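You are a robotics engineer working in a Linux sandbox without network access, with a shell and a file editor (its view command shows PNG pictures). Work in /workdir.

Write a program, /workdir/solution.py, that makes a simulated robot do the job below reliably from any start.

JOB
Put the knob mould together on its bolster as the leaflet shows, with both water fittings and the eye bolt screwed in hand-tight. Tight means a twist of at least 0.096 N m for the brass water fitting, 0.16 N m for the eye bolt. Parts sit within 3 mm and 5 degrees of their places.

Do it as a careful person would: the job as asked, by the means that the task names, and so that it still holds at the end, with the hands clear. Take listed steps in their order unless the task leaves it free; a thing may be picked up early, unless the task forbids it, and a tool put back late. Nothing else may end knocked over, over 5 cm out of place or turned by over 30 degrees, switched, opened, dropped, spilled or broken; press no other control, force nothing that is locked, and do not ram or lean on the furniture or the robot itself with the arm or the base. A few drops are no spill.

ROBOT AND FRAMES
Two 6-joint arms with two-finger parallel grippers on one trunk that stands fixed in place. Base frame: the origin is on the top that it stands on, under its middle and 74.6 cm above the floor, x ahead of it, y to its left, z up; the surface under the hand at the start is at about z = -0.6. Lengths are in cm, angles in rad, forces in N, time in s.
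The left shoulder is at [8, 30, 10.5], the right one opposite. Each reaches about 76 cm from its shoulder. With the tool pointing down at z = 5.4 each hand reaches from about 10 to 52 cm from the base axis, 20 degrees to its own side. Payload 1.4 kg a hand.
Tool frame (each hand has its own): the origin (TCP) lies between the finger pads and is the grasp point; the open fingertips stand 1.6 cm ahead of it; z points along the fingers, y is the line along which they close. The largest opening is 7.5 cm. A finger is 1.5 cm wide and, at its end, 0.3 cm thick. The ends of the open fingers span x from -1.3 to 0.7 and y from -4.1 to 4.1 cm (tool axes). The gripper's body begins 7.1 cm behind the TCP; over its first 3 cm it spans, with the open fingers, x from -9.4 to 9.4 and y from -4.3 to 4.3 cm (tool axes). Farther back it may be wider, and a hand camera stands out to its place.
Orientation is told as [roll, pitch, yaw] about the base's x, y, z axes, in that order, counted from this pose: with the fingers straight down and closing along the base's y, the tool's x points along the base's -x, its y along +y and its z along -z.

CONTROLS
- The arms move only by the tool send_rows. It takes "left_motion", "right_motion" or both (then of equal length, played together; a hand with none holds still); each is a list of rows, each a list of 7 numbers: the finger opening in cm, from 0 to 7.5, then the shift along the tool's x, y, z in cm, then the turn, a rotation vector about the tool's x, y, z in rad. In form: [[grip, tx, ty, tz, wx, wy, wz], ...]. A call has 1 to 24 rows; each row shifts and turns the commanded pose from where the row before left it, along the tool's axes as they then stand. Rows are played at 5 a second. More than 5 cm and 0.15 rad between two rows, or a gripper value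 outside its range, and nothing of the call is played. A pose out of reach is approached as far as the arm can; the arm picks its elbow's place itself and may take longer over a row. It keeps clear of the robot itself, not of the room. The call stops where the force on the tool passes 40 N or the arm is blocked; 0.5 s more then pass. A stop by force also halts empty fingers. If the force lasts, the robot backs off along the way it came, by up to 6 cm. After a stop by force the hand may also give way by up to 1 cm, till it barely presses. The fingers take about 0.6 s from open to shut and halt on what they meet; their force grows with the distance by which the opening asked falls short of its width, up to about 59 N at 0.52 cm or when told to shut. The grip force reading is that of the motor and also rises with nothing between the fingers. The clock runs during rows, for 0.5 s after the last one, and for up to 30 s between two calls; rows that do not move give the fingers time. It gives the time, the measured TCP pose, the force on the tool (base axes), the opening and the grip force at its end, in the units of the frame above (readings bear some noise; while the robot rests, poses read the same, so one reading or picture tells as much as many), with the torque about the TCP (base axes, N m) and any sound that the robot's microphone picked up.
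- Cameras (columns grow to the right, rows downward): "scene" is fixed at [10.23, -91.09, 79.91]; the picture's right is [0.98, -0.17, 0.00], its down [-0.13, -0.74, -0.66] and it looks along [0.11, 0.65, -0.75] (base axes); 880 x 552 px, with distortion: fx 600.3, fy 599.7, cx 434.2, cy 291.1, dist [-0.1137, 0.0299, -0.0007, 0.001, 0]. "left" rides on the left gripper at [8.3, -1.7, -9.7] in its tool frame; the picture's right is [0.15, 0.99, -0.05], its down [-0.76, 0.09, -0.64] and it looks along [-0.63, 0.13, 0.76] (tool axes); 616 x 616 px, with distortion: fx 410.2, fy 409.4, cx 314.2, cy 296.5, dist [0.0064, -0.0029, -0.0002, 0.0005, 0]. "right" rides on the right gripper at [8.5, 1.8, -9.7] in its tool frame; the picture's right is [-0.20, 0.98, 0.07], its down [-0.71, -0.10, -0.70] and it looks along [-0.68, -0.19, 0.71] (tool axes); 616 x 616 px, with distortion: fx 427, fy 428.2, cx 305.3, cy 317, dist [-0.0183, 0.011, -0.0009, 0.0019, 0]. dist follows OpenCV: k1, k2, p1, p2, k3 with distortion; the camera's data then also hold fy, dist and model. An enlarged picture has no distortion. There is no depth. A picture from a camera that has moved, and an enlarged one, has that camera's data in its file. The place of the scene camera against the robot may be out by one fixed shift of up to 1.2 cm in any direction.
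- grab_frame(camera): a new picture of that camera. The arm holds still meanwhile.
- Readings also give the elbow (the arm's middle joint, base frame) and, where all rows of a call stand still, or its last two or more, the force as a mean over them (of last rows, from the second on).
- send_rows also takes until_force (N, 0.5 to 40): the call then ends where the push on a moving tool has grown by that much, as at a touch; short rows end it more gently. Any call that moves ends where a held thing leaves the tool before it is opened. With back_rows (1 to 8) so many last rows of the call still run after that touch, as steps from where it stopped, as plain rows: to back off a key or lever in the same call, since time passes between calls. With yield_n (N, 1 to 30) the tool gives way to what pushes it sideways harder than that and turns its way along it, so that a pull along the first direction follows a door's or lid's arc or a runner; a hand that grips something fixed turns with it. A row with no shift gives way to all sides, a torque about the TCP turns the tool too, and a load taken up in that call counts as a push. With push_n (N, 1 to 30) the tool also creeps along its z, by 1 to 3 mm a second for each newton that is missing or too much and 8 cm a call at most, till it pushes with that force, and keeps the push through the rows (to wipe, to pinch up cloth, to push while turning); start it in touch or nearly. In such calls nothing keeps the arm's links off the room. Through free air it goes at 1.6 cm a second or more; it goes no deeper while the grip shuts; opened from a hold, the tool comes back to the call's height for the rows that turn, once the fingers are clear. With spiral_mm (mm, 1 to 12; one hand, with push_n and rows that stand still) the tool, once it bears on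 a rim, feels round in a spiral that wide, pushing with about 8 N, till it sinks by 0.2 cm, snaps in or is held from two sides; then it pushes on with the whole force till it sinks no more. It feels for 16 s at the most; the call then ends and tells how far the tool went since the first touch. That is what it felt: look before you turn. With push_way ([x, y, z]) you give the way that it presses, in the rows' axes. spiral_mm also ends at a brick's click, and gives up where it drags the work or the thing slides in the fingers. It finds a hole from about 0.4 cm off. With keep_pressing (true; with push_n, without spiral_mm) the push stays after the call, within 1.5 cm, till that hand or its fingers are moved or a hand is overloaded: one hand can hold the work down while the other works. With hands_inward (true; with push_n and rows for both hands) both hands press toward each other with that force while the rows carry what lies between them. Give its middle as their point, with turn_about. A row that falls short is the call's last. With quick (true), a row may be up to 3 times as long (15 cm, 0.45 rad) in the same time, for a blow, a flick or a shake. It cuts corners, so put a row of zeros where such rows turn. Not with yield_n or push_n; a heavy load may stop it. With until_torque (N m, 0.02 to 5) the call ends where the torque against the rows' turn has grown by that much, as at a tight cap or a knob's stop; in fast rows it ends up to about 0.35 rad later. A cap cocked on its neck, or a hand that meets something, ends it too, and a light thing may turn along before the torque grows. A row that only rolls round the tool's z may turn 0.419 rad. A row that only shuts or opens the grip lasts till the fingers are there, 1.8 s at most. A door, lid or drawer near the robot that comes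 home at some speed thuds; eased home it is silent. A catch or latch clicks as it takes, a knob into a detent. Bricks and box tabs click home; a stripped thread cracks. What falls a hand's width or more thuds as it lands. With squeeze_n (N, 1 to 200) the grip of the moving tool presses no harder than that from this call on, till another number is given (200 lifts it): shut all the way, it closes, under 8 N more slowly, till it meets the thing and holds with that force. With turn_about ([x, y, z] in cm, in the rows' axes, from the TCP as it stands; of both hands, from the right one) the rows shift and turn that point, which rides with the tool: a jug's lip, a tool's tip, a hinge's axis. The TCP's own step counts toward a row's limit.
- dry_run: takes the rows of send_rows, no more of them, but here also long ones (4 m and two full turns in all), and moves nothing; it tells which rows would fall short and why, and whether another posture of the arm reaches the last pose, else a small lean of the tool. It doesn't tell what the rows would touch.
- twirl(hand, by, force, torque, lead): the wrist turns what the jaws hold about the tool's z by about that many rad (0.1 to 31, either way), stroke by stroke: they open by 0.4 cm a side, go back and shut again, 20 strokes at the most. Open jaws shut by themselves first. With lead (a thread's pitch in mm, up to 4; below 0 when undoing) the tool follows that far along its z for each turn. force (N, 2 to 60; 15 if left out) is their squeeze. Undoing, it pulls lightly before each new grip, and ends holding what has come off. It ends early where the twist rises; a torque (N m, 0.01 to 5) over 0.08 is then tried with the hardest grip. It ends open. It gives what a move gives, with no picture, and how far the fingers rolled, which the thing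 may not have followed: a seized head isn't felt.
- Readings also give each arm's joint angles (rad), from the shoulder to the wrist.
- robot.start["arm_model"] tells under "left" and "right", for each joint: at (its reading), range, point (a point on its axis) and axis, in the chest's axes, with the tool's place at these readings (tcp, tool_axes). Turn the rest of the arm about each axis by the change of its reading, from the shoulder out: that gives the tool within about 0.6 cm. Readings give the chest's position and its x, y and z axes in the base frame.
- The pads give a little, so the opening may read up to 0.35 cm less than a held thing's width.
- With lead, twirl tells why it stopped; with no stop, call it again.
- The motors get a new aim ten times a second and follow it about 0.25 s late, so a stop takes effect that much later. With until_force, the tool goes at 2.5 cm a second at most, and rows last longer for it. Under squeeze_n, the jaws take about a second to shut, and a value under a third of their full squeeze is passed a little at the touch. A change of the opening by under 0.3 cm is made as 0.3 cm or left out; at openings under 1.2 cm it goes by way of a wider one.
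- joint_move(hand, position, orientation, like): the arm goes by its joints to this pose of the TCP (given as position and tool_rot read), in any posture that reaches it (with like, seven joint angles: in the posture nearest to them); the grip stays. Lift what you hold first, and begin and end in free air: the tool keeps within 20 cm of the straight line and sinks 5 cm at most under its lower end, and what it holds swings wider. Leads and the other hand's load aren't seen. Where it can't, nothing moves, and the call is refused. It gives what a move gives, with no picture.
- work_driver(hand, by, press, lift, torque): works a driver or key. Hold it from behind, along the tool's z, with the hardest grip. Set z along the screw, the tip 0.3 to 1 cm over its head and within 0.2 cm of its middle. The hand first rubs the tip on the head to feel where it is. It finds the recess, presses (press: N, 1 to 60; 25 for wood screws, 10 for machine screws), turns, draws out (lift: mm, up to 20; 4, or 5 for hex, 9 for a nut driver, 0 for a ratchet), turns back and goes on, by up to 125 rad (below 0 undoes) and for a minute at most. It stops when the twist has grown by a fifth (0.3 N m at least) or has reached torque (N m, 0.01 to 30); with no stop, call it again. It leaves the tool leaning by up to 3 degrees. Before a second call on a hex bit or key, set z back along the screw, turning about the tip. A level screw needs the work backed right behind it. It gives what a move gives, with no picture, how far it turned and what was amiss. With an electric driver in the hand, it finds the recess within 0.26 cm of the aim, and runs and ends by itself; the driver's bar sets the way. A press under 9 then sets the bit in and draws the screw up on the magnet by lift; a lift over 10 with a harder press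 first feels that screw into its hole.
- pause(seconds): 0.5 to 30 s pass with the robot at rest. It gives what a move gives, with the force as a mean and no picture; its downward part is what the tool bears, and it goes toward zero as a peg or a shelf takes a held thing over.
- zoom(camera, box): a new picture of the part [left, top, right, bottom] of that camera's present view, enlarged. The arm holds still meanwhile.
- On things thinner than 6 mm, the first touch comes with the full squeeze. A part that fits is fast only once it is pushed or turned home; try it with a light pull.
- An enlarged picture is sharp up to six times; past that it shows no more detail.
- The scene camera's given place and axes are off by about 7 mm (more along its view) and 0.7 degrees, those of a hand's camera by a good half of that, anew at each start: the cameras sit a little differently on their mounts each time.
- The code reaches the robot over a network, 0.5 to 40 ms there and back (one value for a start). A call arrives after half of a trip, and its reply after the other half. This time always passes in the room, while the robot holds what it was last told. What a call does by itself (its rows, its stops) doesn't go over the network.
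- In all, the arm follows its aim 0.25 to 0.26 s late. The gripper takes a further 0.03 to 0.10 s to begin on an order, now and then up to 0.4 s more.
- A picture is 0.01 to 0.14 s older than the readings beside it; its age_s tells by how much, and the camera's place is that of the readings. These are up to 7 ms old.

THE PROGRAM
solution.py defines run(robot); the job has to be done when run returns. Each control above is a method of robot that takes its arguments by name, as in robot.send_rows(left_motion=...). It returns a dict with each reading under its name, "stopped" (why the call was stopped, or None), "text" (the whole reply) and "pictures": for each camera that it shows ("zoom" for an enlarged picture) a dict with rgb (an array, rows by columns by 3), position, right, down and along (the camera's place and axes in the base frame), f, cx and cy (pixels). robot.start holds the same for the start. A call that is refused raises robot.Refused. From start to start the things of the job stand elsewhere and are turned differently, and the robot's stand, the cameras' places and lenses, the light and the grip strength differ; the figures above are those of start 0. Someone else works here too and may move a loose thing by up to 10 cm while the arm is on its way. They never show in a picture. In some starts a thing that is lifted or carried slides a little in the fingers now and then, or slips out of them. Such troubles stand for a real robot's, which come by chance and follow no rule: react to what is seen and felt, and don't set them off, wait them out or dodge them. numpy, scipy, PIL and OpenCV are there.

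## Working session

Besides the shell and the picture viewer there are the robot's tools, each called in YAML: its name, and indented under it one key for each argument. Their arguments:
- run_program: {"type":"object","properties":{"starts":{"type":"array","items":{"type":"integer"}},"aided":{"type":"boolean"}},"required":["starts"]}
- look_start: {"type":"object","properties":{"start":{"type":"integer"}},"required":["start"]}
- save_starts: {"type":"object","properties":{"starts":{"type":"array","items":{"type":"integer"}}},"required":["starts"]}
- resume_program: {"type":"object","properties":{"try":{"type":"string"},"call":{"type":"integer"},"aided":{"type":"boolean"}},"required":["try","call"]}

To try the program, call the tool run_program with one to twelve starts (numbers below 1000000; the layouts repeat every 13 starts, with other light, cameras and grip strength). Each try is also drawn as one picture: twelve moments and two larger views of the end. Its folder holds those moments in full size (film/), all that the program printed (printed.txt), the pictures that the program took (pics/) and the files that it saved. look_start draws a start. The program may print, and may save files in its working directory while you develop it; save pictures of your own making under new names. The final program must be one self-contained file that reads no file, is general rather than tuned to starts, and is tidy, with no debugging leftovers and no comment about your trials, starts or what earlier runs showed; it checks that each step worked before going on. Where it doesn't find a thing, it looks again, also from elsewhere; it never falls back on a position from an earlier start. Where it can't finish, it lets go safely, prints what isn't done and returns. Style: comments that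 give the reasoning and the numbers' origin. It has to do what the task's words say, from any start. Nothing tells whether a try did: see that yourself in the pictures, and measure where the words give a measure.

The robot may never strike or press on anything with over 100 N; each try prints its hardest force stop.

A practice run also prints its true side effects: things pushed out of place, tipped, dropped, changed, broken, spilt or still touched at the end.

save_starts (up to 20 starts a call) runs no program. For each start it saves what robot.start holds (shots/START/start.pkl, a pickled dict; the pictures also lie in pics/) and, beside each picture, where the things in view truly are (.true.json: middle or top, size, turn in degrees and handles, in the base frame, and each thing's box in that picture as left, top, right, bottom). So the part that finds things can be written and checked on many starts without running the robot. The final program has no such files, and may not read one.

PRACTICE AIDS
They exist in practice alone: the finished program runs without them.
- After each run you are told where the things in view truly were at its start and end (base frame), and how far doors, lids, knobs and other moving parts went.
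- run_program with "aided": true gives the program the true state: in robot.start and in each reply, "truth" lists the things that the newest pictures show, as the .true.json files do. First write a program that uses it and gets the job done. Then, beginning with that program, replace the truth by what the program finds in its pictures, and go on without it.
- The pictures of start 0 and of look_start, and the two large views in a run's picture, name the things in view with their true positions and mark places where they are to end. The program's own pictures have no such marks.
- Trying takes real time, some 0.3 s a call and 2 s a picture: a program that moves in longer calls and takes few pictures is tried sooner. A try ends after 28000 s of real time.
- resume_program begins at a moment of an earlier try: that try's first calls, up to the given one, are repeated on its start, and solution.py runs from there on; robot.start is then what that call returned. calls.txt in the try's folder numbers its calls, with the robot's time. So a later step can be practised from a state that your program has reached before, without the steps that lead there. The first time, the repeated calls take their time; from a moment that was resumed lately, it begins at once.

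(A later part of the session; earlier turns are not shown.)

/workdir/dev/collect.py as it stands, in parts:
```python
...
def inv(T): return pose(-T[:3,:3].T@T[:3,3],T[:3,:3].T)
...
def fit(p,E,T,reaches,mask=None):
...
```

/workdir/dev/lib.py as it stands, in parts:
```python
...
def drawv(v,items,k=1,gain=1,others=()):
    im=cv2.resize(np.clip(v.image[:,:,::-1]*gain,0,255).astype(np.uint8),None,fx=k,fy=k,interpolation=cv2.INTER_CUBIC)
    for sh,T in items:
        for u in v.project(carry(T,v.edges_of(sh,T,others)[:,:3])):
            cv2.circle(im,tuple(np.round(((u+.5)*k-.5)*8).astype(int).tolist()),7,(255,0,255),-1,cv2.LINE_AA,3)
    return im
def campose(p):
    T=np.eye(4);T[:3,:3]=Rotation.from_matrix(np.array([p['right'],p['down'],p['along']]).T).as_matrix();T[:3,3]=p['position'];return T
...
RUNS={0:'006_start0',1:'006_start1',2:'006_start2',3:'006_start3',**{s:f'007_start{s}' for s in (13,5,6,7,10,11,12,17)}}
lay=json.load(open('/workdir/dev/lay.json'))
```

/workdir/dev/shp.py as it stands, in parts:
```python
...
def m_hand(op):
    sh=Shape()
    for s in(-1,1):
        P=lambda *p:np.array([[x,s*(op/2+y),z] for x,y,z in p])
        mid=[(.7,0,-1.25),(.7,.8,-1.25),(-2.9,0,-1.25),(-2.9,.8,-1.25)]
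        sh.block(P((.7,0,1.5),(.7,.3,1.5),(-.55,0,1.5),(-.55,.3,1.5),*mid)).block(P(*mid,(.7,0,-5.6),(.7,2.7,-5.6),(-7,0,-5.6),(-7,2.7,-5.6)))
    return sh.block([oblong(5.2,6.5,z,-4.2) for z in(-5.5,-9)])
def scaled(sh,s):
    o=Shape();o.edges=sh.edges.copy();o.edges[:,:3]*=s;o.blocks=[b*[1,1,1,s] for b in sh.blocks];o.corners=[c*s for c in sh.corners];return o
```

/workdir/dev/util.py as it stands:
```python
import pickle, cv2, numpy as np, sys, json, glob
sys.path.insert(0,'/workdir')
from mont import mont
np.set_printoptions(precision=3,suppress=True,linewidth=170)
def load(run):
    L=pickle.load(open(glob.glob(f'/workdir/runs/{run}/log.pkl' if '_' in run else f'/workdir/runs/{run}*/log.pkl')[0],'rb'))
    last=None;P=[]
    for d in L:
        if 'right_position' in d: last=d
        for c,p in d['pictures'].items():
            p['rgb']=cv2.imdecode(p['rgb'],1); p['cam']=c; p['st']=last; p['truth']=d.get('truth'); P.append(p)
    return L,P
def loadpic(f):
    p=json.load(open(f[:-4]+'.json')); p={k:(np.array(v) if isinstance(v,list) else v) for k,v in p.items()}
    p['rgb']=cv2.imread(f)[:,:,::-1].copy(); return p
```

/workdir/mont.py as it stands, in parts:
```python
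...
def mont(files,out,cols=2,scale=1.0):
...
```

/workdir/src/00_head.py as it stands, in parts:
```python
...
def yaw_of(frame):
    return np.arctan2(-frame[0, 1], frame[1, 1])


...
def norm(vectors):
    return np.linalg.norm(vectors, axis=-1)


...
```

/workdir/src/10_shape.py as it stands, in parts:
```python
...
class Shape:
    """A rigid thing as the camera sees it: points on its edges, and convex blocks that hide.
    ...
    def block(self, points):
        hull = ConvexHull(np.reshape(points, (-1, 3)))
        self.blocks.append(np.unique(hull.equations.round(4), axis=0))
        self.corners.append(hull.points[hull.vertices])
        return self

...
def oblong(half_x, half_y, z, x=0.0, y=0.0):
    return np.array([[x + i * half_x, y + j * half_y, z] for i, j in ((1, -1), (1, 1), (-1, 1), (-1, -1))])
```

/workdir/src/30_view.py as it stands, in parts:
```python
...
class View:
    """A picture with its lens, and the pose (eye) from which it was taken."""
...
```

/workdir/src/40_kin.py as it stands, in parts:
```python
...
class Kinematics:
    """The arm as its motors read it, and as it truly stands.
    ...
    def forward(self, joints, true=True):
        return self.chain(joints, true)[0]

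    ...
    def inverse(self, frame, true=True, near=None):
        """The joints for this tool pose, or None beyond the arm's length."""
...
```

View /workdir/v/leaf.png

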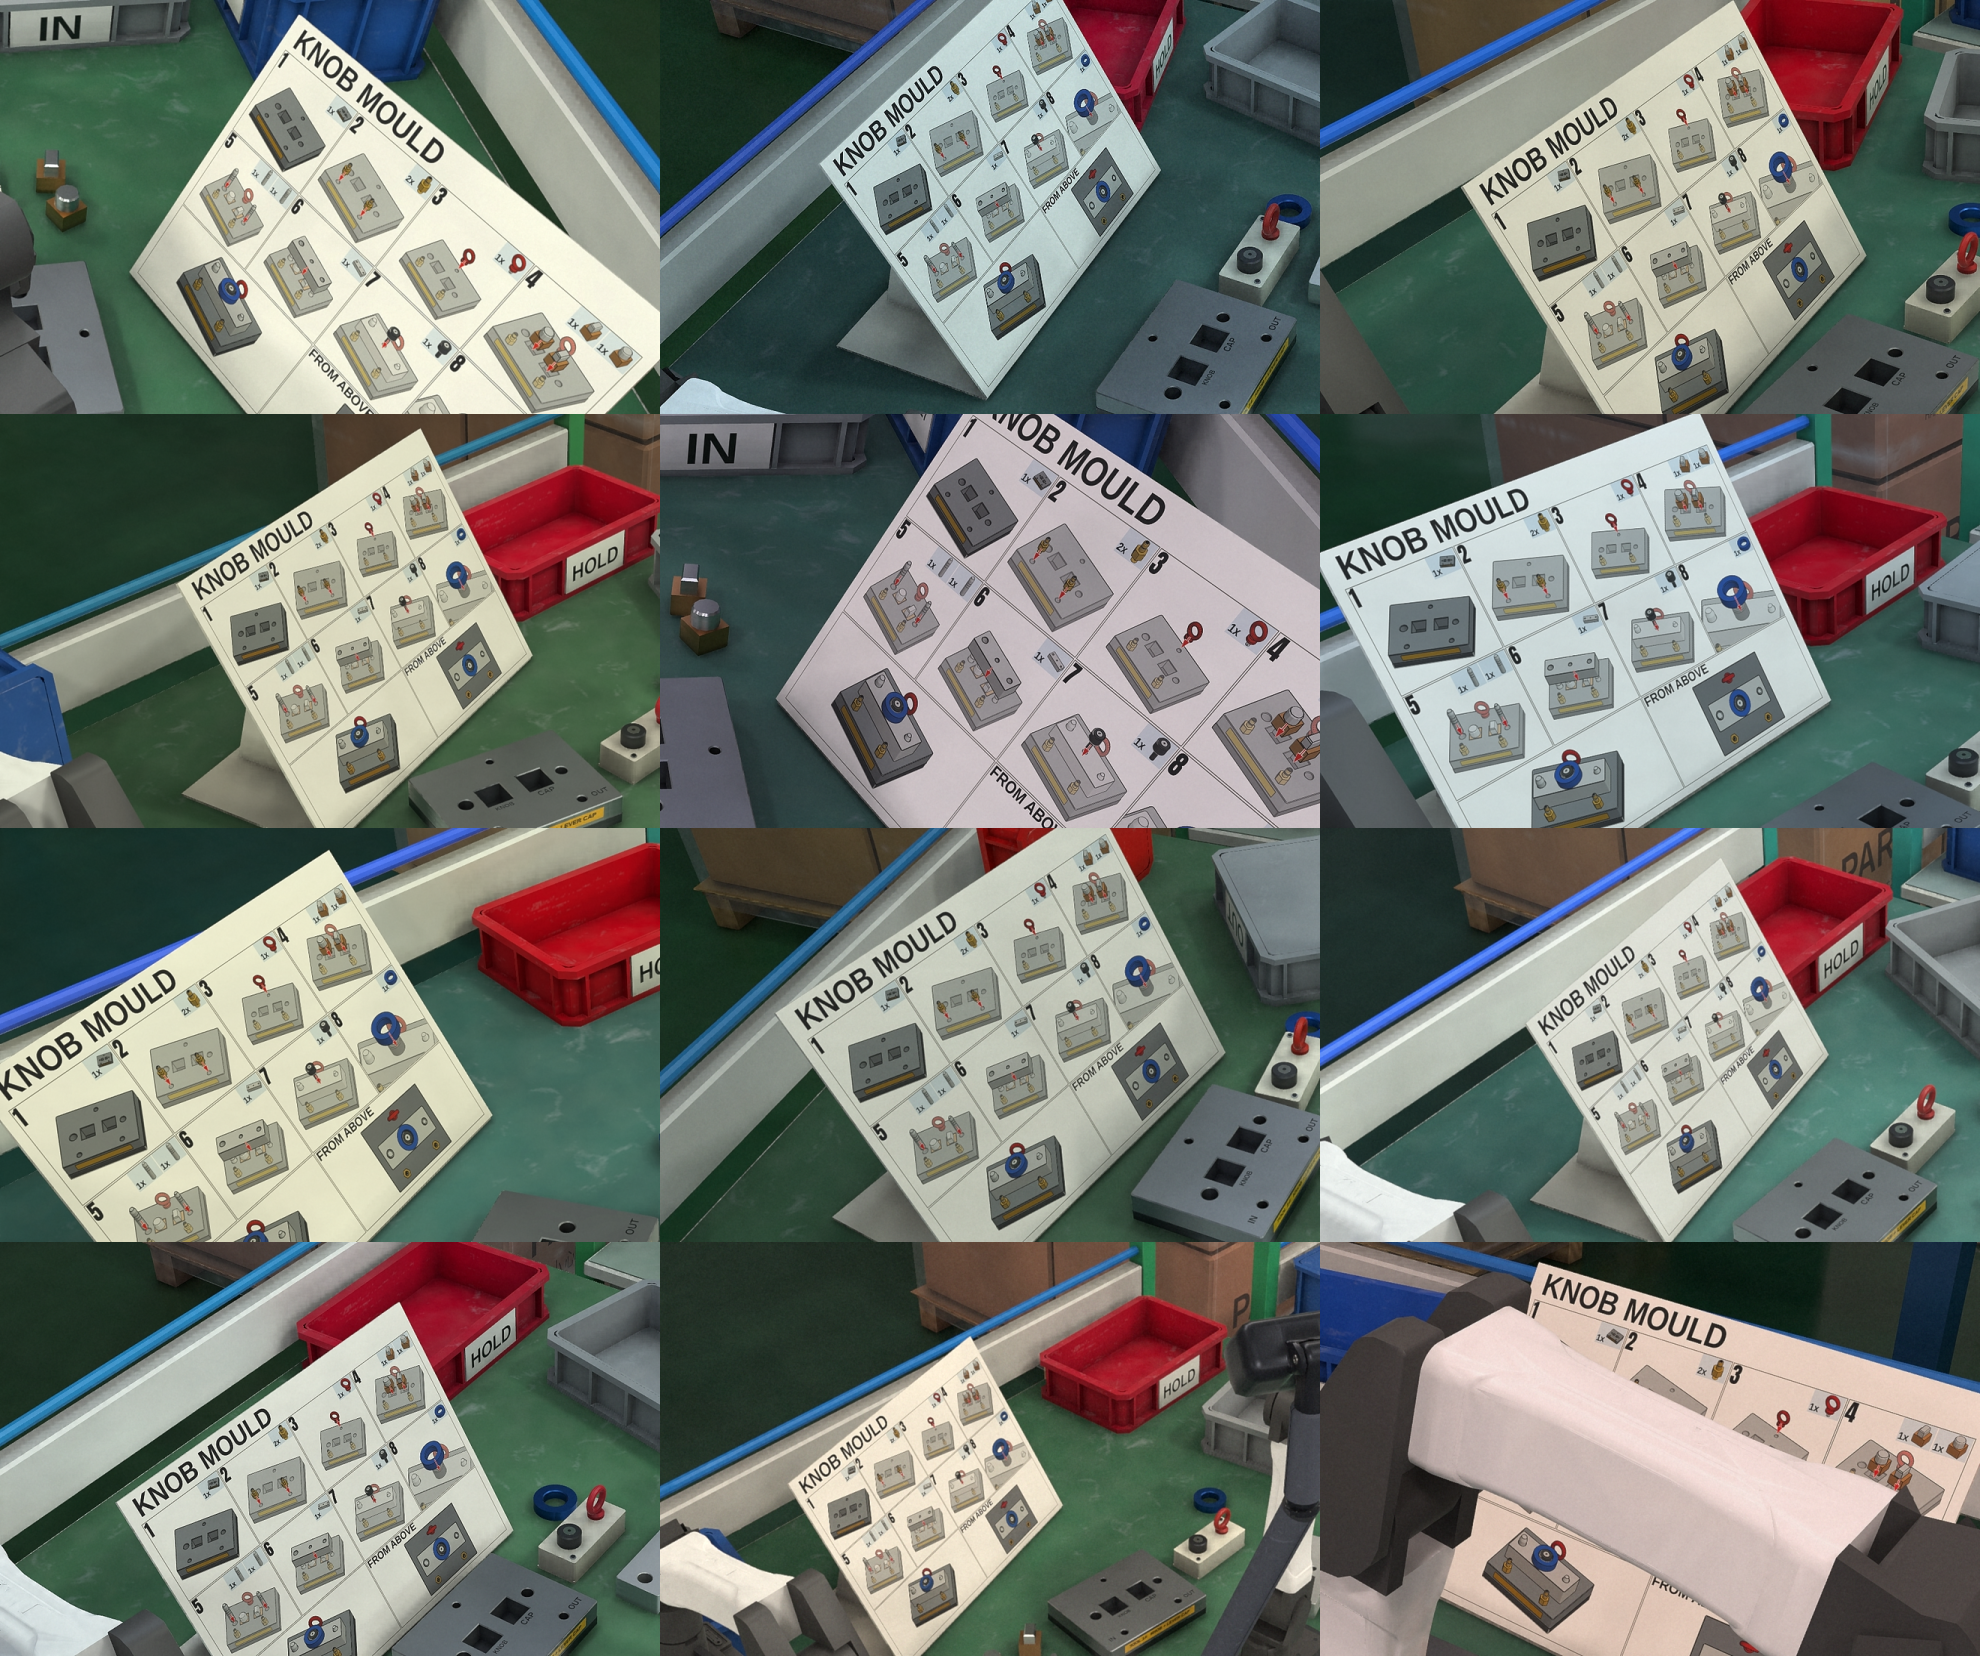

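```bash
cd /workdir/dev && cat > c2.py <<'E'
from lib import *
import time
D=pickle.load(open('c1.pkl','rb')); out={}
for st,d in D.items():
    K=Kinematics(d['start']); Mc=d['Mc']; obs=d['obs']; T=obs[0][2]
    sig=np.r_[.004,[.05]*5,[.015]*6,[.1]*3,[.006]*3]
    def res(x):
        K.errors=x[5:]*sig; B=at(*x[:4]); r=[x[5:],[(x[4]-1)/.05]]
        for q,C,_ in obs:
            C=C.copy(); C[:3,3]*=x[4]
            r.append(gap(B,K.forward(q)@Mc@C)/[.06,.06,.06,.004,.004,.004])
        return np.concatenate(r)
    t0=time.time()
    S=least_squares(res,np.r_[T[:3,3],yaw_of(T),1,np.zeros(18)],method='lm'); x=S.x; r=res(x)[19:].reshape(-1,6)*[.06,.06,.06,.004,.004,.004]
    b=d['b']
    print(st,len(obs),'B err',x[:4]-[*b['centre'][:2],b['foot_top_z'][1],b['yaw']*DEG],'s %.3f %.3f'%(x[4],d['s']),'rms',np.sqrt((r**2).mean(0)),'%.1fs'%(time.time()-t0))
    print('    ',K.errors, gap(K.forward(obs[0][0],False),K.forward(obs[0][0])))
    out[st]=dict(d,errors=K.errors,B=at(*x[:4]),sfit=x[4])
pickle.dump(out,open('c2.pkl','wb'))
E
python c2.py
```

```text
0 10 B err [-0.783 -0.523  0.493 -0.024] s 0.979 0.972 rms [0.032 0.032 0.019 0.002 0.002 0.002] 0.2s
     [ 0.    -0.013 -0.004  0.043  0.035 -0.045 -0.011  0.     0.003 -0.005 -0.002 -0.001 -0.02  -0.012 -0.03  -0.    -0.001 -0.   ] [-0.936 -0.822  0.501 -0.036  0.024  0.048]
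1 10 B err [-0.465 -0.438  0.248 -0.014] s 1.070 1.066 rms [0.033 0.047 0.014 0.002 0.001 0.003] 0.2s
     [-0.    -0.007  0.     0.024  0.015 -0.045 -0.012  0.001  0.001 -0.01  -0.007 -0.001 -0.041 -0.026 -0.028  0.002 -0.    -0.   ] [-0.38  -0.692  0.242 -0.021  0.009  0.044]
2 10 B err [-0.971  0.076  0.592  0.001] s 0.968 0.963 rms [0.034 0.024 0.019 0.002 0.003 0.002] 0.2s
     [-0.    -0.014 -0.004  0.048 -0.007  0.02  -0.01  -0.     0.    -0.009 -0.004  0.    -0.021 -0.008 -0.036 -0.001 -0.006  0.   ] [-1.042 -0.147  0.619 -0.001  0.023 -0.022]
3 10 B err [ 2.091 -0.257  0.101 -0.006] s 1.051 1.050 rms [0.016 0.038 0.019 0.001 0.001 0.002] 0.2s
     [-0.    -0.003 -0.014 -0.07   0.028  0.017 -0.01   0.003  0.001 -0.004 -0.009 -0.001 -0.027 -0.004 -0.01  -0.001  0.001  0.   ] [ 2.08  -0.32   0.123 -0.024 -0.088 -0.017]
13 10 B err [-0.808 -0.505  0.611 -0.024] s 0.979 0.972 rms [0.04  0.036 0.02  0.003 0.003 0.003] 0.2s
     [ 0.    -0.016 -0.005  0.046  0.034 -0.047 -0.014 -0.    -0.001 -0.014  0.001 -0.001 -0.02  -0.006 -0.017  0.    -0.006 -0.001] [-0.938 -0.806  0.569 -0.035  0.016  0.05 ]
5 10 B err [-0.069  0.084  0.433 -0.004] s 1.014 1.009 rms [0.028 0.044 0.02  0.002 0.001 0.002] 0.2s
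     [ 0.    -0.007 -0.012  0.017  0.002  0.029 -0.013  0.002  0.003 -0.007  0.    -0.    -0.022 -0.028 -0.011  0.001 -0.002  0.001] [-0.097  0.074  0.497 -0.003 -0.005 -0.028]
6 10 B err [-0.165 -0.141  0.171 -0.002] s 1.043 1.041 rms [0.036 0.057 0.041 0.002 0.001 0.002] 0.2s
     [-0.    -0.014  0.008  0.004  0.021  0.068 -0.009 -0.    -0.001 -0.002  0.009 -0.    -0.043  0.035  0.027 -0.006 -0.004  0.   ] [-0.256 -0.174  0.141 -0.011 -0.011 -0.071]
7 10 B err [-1.991 -0.084  0.357 -0.011] s 1.076 1.072 rms [0.038 0.043 0.024 0.001 0.003 0.004] 0.2s
     [ 0.    -0.011  0.008  0.073  0.026  0.058 -0.016 -0.003 -0.003 -0.012 -0.004 -0.003 -0.049 -0.016 -0.043 -0.001 -0.001  0.001] [-1.812 -0.051  0.416 -0.025  0.067 -0.054]
10 10 B err [-0.2   -0.485  0.263 -0.003] s 1.020 1.016 rms [0.044 0.043 0.021 0.002 0.002 0.002] 0.2s
     [-0.    -0.008 -0.003  0.013  0.01  -0.072 -0.015  0.001  0.    -0.008  0.002 -0.    -0.011 -0.025 -0.013 -0.001 -0.002 -0.001] [-0.153 -0.575  0.328 -0.009 -0.005  0.072]
11 10 B err [-0.939 -0.02   0.268  0.001] s 1.010 1.006 rms [0.043 0.05  0.025 0.002 0.002 0.002] 0.2s
     [-0.    -0.013  0.01   0.031 -0.001  0.008 -0.013  0.     0.    -0.006 -0.003 -0.    -0.006 -0.02  -0.023 -0.002  0.002  0.   ] [-0.89  -0.394  0.266 -0.007  0.027 -0.011]
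12 10 B err [-0.758 -0.186  0.475 -0.013] s 0.975 0.969 rms [0.026 0.037 0.029 0.002 0.002 0.002] 0.2s
     [-0.    -0.013 -0.003  0.037  0.    -0.04  -0.014  0.003  0.002 -0.01  -0.008 -0.001  0.009 -0.02  -0.032  0.001  0.002 -0.   ] [-0.872 -0.276  0.47  -0.002  0.021  0.041]
17 8 B err [ 0.091 -0.442  0.186 -0.021] s 1.065 1.059 rms [0.02  0.01  0.02  0.004 0.002 0.002] 0.2s
     [-0.    -0.013  0.005 -0.004  0.03   0.014 -0.01   0.002  0.002 -0.005 -0.007 -0.    -0.035 -0.009 -0.022 -0.    -0.002  0.   ] [ 0.129 -0.459  0.136 -0.025 -0.023 -0.016]
```

```bash
cd /workdir/dev && python -c "
from lib import *
ims=[]
for st in (3,10):
    L,P=load(RUNS[st])
    for p in P:
        if p['tag'].endswith('_z') and ' ' in p['tag']: ims.append(p['rgb'][::-1,::-1,::-1])
mont(ims,'../v/parts.png',5,.62)
"
```

```text
(no output)
```

View /workdir/v/parts.png

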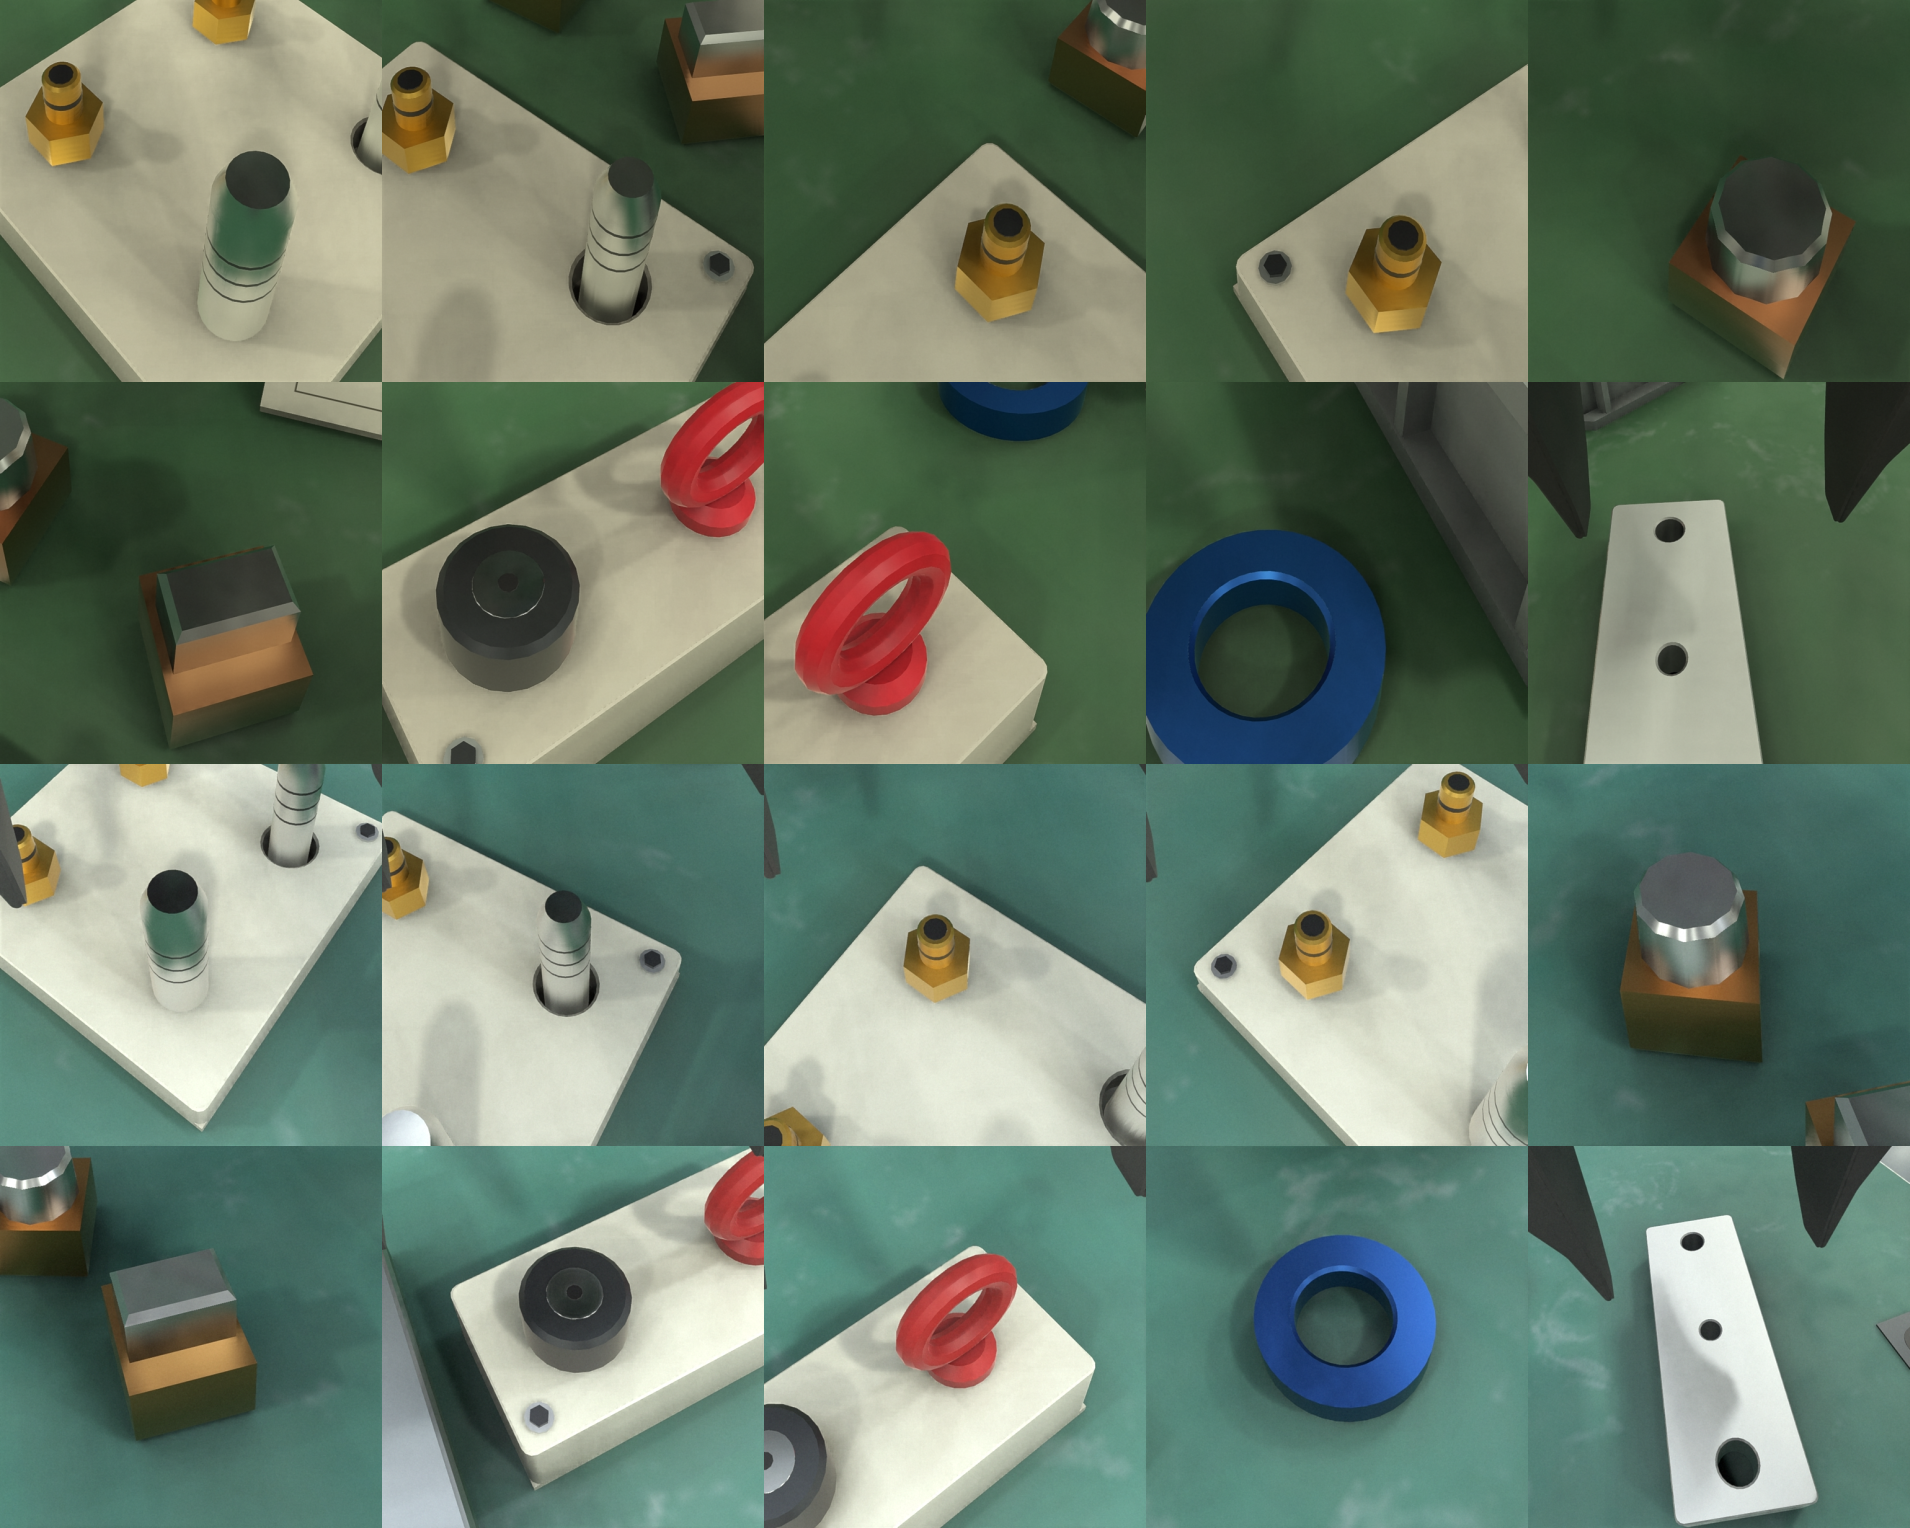

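```bash
cd /workdir/dev && cat > c3.py <<'E'
from lib import *
exec(open('shp.py').read())
D=pickle.load(open('c2.pkl','rb')); HAND=m_hand(7.5)
G={'thick guide pillar':(m_pillar,dict(r=.8,fc=.1,fh=.1,g0=2.6,gs=.5,h=6.4,th=.9,tr=.52)),
'thin guide pillar':(m_pillar,dict(r=.65,fc=.1,fh=.1,g0=2.6,gs=.5,h=5.7,th=.9,tr=.38)),
'round knob core':(m_round,dict(w=1.5,h1=2.2,r=1.2,h=3.8,c=.15)),
'oblong cap core':(m_oblong,dict(w=1.5,h1=2.2,x=.8,y=1.2,h=3.8,c=.15)),
'cavity plate':(m_plate,dict(hx=7.5,hy=2.75,h=2.8,r=.3,c0=.08,r1=.82,r2=.67,r3=.6,c=.08)),
'sprue bush':(m_bush,dict(tr=.6,tc=.1,z1=2.6,r=1.4,h=4.3,c=.15,r2=.65)),
'locating ring':(m_ring,dict(r=2.6,h=1.3,ri=1.42,c=.1)),
'brass water fitting':(m_fitting,dict(tr=.5,tc=.1,z1=.9,r=.98,z2=1.9,nr=.45,h=3.4,c=.1,br=.28)),
'eye bolt':(m_eye,dict(tr=.4,tc=.1,z1=1.2,r=1.,z2=1.7,c=.15,R=1.5,t=.4,zc=3.4))}
out={}
for st,d in D.items():
    L,P=load(RUNS[st]); K=Kinematics(L[0]); K.errors=d['errors']; M,Mc=d['M'],d['Mc']; s=d['sfit']; b=d['b']
    X=d['B']@inv(at(*b['centre'][:2],b['foot_top_z'][1],b['yaw']*DEG))
    def V(p): return View(p,K.forward(K.inverse(campose(p)@inv(M),False,np.array(p['st']['right_joint angles'])[JOINTS]))@Mc,[(HAND,inv(Mc))])
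    print(st)
    for i,p in enumerate(P):
        if p['tag'] in G:
            n=p['tag']; t=min((t for t in lay[str(st%13)] if t['name']==n),key=lambda t:norm(np.array(t['centre'][:2])-p['st']['right_position'][:2]))
            T0=X@at(*t['centre'][:2],t['foot_top_z'][n=='cavity plate'],t['yaw']*DEG)
            v=V(p); z=P[i+1]; vz=View(z,v.eye@inv(campose(p))@campose(z),[(HAND,inv(inv(campose(p))@campose(z))@inv(Mc))]); sh=scaled(G[n][0](G[n][1]),s)
            if n in('round knob core','locating ring','cavity plate','sprue bush','brass water fitting'):
                T,q,c=max([fit([v],sh,at(dx,dy)@T0,[1,1,.05,.002,.002,.03],.4) for dx in(-.6,0,.6) for dy in(-.6,0,.6)],key=lambda r:r[1])
                T,q,c=fit([vz],sh,T,[1,1,1,.002,.002,.03],.1)
                print('   ',n[:12],T0[:2,3].round(),gap(T0,T)[[0,1,2,5]],'%.2f'%q)
E
python c3.py 2>&1 | head -60
```

```text
0
    brass water  [25. -5.] [-0.082 -0.145  0.576 -0.006] 0.30
    brass water  [19. -5.] [-0.195  0.027  0.569 -0.002] 0.30
    round knob c [ 33. -12.] [-0.157 -0.035  0.244 -0.007] 0.17
    sprue bush [ 24. -43.] [ 0.134 -0.008  0.073  0.001] 0.29
    locating rin [ 26. -61.] [0.51  0.076 0.547 0.004] 0.30
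    cavity plate [ 13. -47.] [ 0.234 -0.18   0.243  0.02 ] 0.30
1
    brass water  [26.  1.] [ 0.15  -0.153  0.336 -0.006] 0.30
    brass water  [19.  1.] [ 0.032 -0.004  0.454 -0.009] 0.34
    round knob c [38. -3.] [0.103 0.014 0.225 0.005] 0.22
    sprue bush [ 28. -37.] [0.126 0.045 0.073 0.001] 0.22
    locating rin [ 29. -50.] [ 0.292  0.081  0.054 -0.002] 0.41
    cavity plate [ 19. -46.] [ 0.14  -0.085  0.061  0.018] 0.35
2
    brass water  [24. -1.] [ 0.149 -0.042  0.627 -0.007] 0.33
    brass water  [18. -1.] [ 0.151  0.208  0.562 -0.002] 0.31
    round knob c [31.  5.] [ 0.321  0.118  0.312 -0.009] 0.15
    sprue bush [ 30. -38.] [-0.052  0.061  0.153  0.   ] 0.23
    locating rin [ 36. -55.] [ 0.203 -0.003  0.384  0.001] 0.35
    cavity plate [ 14. -46.] [ 0.018 -0.113  0.372  0.019] 0.28
3
    brass water  [31. -7.] [ 0.115 -0.162  0.193 -0.003] 0.30
    brass water  [25. -6.] [ 0.144 -0.148  0.186 -0.004] 0.32
    round knob c [39. -5.] [ 0.168 -0.236  0.266 -0.002] 0.17
    sprue bush [ 31. -44.] [ 0.05   0.046  0.014 -0.002] 0.28
    locating rin [ 35. -62.] [ 0.18   0.067  0.444 -0.   ] 0.34
    cavity plate [ 18. -49.] [ 0.259 -0.129  0.121  0.007] 0.37
13
    brass water  [25. -5.] [-0.104 -0.242  0.555 -0.005] 0.34
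    brass water  [19. -5.] [-0.156 -0.038  0.569 -0.005] 0.33
    round knob c [ 33. -12.] [-0.134 -0.068  0.247 -0.008] 0.32
    sprue bush [ 24. -43.] [ 0.157  0.02   0.108 -0.   ] 0.31
    locating rin [ 26. -61.] [0.557 0.131 0.511 0.   ] 0.39
    cavity plate [ 13. -47.] [ 0.238 -0.158  0.099  0.022] 0.32
5
    brass water  [29. -3.] [ 0.07  -0.134  0.238 -0.013] 0.39
    brass water  [23. -2.] [ 0.213 -0.062  0.19  -0.008] 0.30
    round knob c [47. -1.] [ 0.191 -0.216  0.315 -0.02 ] 0.19
    sprue bush [ 31. -40.] [0.1   0.075 0.017 0.003] 0.28
    locating rin [ 36. -60.] [0.512 0.111 0.252 0.   ] 0.33
    cavity plate [ 15. -47.] [ 0.228 -0.182 -0.019  0.004] 0.36
6
    brass water  [25.  2.] [ 0.161 -0.06   0.43  -0.004] 0.31
    brass water  [19.  1.] [ 0.315  0.032  0.356 -0.002] 0.29
    round knob c [35.  0.] [ 0.268 -0.063  0.313  0.003] 0.30
    sprue bush [ 29. -36.] [-0.14   0.114  0.062  0.001] 0.21
    locating rin [ 38. -43.] [-0.014  0.304  0.073  0.   ] 0.45
    cavity plate [ 20. -44.] [-0.053  0.277  0.048 -0.   ] 0.33
7
    brass water  [26. -6.] [ 0.165 -0.323  0.367 -0.006] 0.32
    brass water  [19. -6.] [ 0.2   -0.182  0.274 -0.002] 0.32
    round knob c [31. -9.] [ 0.142 -0.297  0.232 -0.019] 0.26
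    sprue bush [ 23. -44.] [ 0.209  0.078  0.244 -0.001] 0.27
    locating rin [ 23. -58.] [ 0.67  -0.134 -0.136  0.   ] 0.19
    cavity plate [  7. -50.] [ 0.714 -0.298  0.419  0.011] 0.38
10
    brass water  [29.  1.] [ 0.162 -0.069  0.552 -0.009] 0.33
    brass water  [23.  0.] [ 0.226  0.018  0.515 -0.004] 0.30
    round knob c [44.  4.] [ 0.348 -0.11   0.479 -0.013] 0.18
```

```bash
cd /workdir/dev && sed -i 's/sig=np.r_\[.004,\[.05\]\*5,\[.015\]\*6/sig=np.r_[.004,[.05]*5,[.002,.01,.01,.01,.004,.002]/' c2.py && python c2.py | grep 'B err' && python -c "
from lib import *
from collections import defaultdict
A=defaultdict(list)
for k,l in lay.items():
    if not l: continue
    b=[t for t in l if t['name']=='mould bolster'][0]; s=(b['size'][0]+b['size'][1])/32
    for t in l: A[t['name']].append(np.r_[t['size'],t['foot_top_z'][0]-b['foot_top_z'][0],t['foot_top_z'][1]-b['foot_top_z'][0]]/s)
for n,a in A.items(): print(n,np.mean(a,0),np.std(a,0))
"
cat > c4.py <<'E'
src=open('c3.py').read(); exec(src[:src.index('out={}')])
from collections import defaultdict
GR=defaultdict(list)
for st,d in D.items():
    L,P=load(RUNS[st]); K=Kinematics(L[0]); K.errors=d['errors']; M,Mc=d['M'],d['Mc']; s=d['s']; b=d['b']
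    X=d['B']@inv(at(*b['centre'][:2],b['foot_top_z'][1],b['yaw']*DEG))
    def V(p): return View(p,K.forward(K.inverse(campose(p)@inv(M),False,np.array(p['st']['right_joint angles'])[JOINTS]))@Mc,[(HAND,inv(Mc))])
    for i,p in enumerate(P):
        if p['tag'] in G:
            n=p['tag']; t=min((t for t in lay[str(st%13)] if t['name']==n),key=lambda t:norm(np.array(t['centre'][:2])-p['st']['right_position'][:2]))
            T0=X@at(*t['centre'][:2],t['foot_top_z'][n=='cavity plate'],t['yaw']*DEG)
            v=V(p); z=P[i+1]; vz=View(z,v.eye@inv(campose(p))@campose(z)); sh=scaled(G[n][0](G[n][1]),s)
            T,q,c=max([fit([v],sh,at(dx,dy)@T0,[1,1,.05,.002,.002,.03],.3) for dx in(-.4,0,.4) for dy in(-.4,0,.4)],key=lambda r:r[1])
            vz.eye[:3,3]/=s; T[:3,3]/=s; T1=T.copy(); T1[2,3]=T0[2,3]/s
            vz.image=vz.image.astype(np.float16)
            GR[n].append(dict(T=T,T0=T1,spread=[1,1,.1,.004,.004,.03],views=[(vz,None)]))
pickle.dump(dict(GR),open('c4.pkl','wb'))
E
python c4.py; ls -la c4.pkl
```

```text
0 10 B err [-0.888 -0.555  0.445 -0.025] s 0.980 0.972 rms [0.033 0.034 0.023 0.002 0.002 0.003] 0.2s
1 10 B err [-0.587 -0.438  0.173 -0.012] s 1.072 1.066 rms [0.037 0.047 0.017 0.002 0.001 0.004] 0.2s
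2 10 B err [-1.078  0.069  0.519  0.002] s 0.970 0.963 rms [0.037 0.026 0.021 0.002 0.003 0.003] 0.2s
3 10 B err [ 1.981 -0.304  0.074 -0.007] s 1.052 1.050 rms [0.015 0.041 0.021 0.002 0.001 0.003] 0.2s
13 10 B err [-0.917 -0.544  0.509 -0.026] s 0.981 0.972 rms [0.043 0.039 0.024 0.003 0.003 0.004] 0.2s
5 10 B err [-0.238  0.038  0.366 -0.004] s 1.015 1.009 rms [0.03  0.046 0.025 0.002 0.001 0.003] 0.2s
6 10 B err [-0.29  -0.142  0.131  0.   ] s 1.044 1.041 rms [0.037 0.06  0.04  0.002 0.001 0.003] 0.2s
7 10 B err [-2.131 -0.148  0.273 -0.014] s 1.079 1.072 rms [0.042 0.044 0.025 0.002 0.003 0.005] 0.2s
10 10 B err [-0.397 -0.514  0.189 -0.002] s 1.022 1.016 rms [0.046 0.047 0.027 0.002 0.002 0.003] 0.2s
11 10 B err [-1.136 -0.023  0.214  0.004] s 1.012 1.006 rms [0.046 0.052 0.029 0.002 0.002 0.003] 0.2s
12 10 B err [-0.882 -0.219  0.389 -0.013] s 0.977 0.969 rms [0.029 0.041 0.033 0.003 0.002 0.003] 0.2s
17 8 B err [-0.035 -0.458  0.103 -0.019] s 1.066 1.059 rms [0.022 0.016 0.023 0.004 0.002 0.003] 0.2s
thick guide pillar [1.596 1.596 6.403 0.302 6.688] [0.028 0.028 0.03  0.026 0.04 ]
thin guide pillar [1.32  1.32  5.686 0.302 5.987] [0.023 0.023 0.025 0.026 0.038]
round knob core [2.99  2.99  3.78  0.    3.788] [0.025 0.025 0.03  0.    0.031]
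oblong cap core [2.99  2.99  3.78  0.    3.788] [0.025 0.025 0.03  0.    0.031]
cavity plate [14.989  5.499  2.786  0.     2.802] [0.025 0.03  0.023 0.    0.038]
sprue bush [2.786 2.786 4.301 0.4   4.717] [0.023 0.023 0.029 0.027 0.034]
locating ring [5.189 5.189 1.32  0.    1.295] [0.032 0.032 0.023 0.    0.039]
brass water fitting [1.971 1.694 3.397 0.7   4.082] [0.02  0.027 0.027 0.041 0.033]
eye bolt [3.78  1.979 5.279 1.898 7.177] [0.03  0.018 0.028 0.039 0.038]
crate [29.268 19.379  8.758  0.     9.513] [2.065 1.278 2.347 0.    4.296]
mould bolster [18.004 13.996  3.503  0.     3.494] [0.025 0.025 0.029 0.    0.034]
leaflet [40.789 18.709 25.76   0.    25.746] [1.809 0.846 1.133 0.    1.147]
-rw-r--r-- 1 agent agent 273307649 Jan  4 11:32 c4.pkl
```

```bash
cd /workdir/dev && cat > c5.py <<'E'
src=open('c3.py').read(); exec(src[:src.index('out={}')])
GR=pickle.load(open('c4.pkl','rb'))
G['brass water fitting'][1].update(z1=.9,z2=1.9,nr=.45)
KEY={'thick guide pillar':'g0 gs th tr','thin guide pillar':'g0 gs th tr','round knob core':'h1 r c','oblong cap core':'h1 x y c','cavity plate':'r c0 r1 r2 r3 c','sprue bush':'z1 c r2','locating ring':'ri c h','brass water fitting':'z1 z2 nr c br','eye bolt':'z1 z2 c R t zc'}
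ims=[]
for n,gr in GR.items():
    if len(sys.argv)>1 and not any(a in n for a in sys.argv[1:]): continue
    gr=gr[:12]
    for g in gr:
        v=g['views'][0][0]; v.image=v.image.astype(np.float32)
        hz={'thick guide pillar':1.3,'thin guide pillar':1.3,'sprue bush':2.5,'brass water fitting':.8,'eye bolt':1.1}.get(n)
        if hz: g['others']=[(Shape().block([oblong(3,3,z) for z in(-1,hz)]),g['T'])]
    print(n); g=ba(G[n][0],G[n][1],KEY[n].split(),gr,[14,14,10,10,8,8,6,6,4,4,3,3,2,2,2])
    for k in (3,8): ims.append(drawv(gr[k]['views'][0][0],[(G[n][0](g),gr[k]['T'])],gain=1.2,others=gr[k].get('others',()))[::-1,::-1])
    GR[n]=None
mont(ims,'../v/parts.png',6,.54)
E
python c5.py
```

```text
thick guide pillar
[0.39 0.46 0.43 0.35 0.39 0.43 0.47 0.44 0.4  0.43 0.4  0.37] {'g0': 2.589, 'gs': 0.613, 'th': 0.971, 'tr': 0.594}
thin guide pillar
[0.48 0.28 0.28 0.44 0.54 0.54 0.51 0.55 0.54 0.58 0.52 0.46] {'g0': 2.599, 'gs': 0.615, 'th': 1.074, 'tr': 0.44}
brass water fitting
[0.49 0.49 0.46 0.47 0.53 0.51 0.41 0.44 0.51 0.49 0.49 0.43] {'z1': 0.873, 'z2': 1.917, 'nr': 0.473, 'c': 0.167, 'br': 0.304}
round knob core
[0.38 0.34 0.23 0.33 0.47 0.35 0.34 0.37 0.29 0.44 0.44 0.29] {'h1': 2.105, 'r': 1.286, 'c': 0.17}
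oblong cap core
[0.32 0.38 0.33 0.39 0.4  0.39 0.32 0.47 0.22 0.34 0.41 0.23] {'h1': 2.191, 'x': 0.764, 'y': 1.316, 'c': 0.169}
sprue bush
[0.54 0.63 0.52 0.5  0.57 0.59 0.54 0.52 0.65 0.65 0.57 0.56] {'z1': 2.666, 'c': 0.141, 'r2': 0.713}
eye bolt
[0.53 0.57 0.51 0.54 0.55 0.63 0.55 0.67 0.53 0.61 0.56 0.48] {'z1': 1.296, 'z2': 1.694, 'c': -0.005, 'R': 1.425, 't': 0.393, 'zc': 3.528}
locating ring
[0.29 0.17 0.36 0.23 0.3  0.25 0.37 0.3  0.34 0.18 0.35 0.34] {'ri': 1.5, 'c': 0.002, 'h': 1.285}
cavity plate
[0.56 0.61 0.47 0.61 0.5  0.62 0.49 0.53 0.57 0.55 0.52 0.42] {'r': 0.242, 'c0': 0.001, 'r1': 0.875, 'r2': 0.696, 'r3': 0.583, 'c': -0.006}
```

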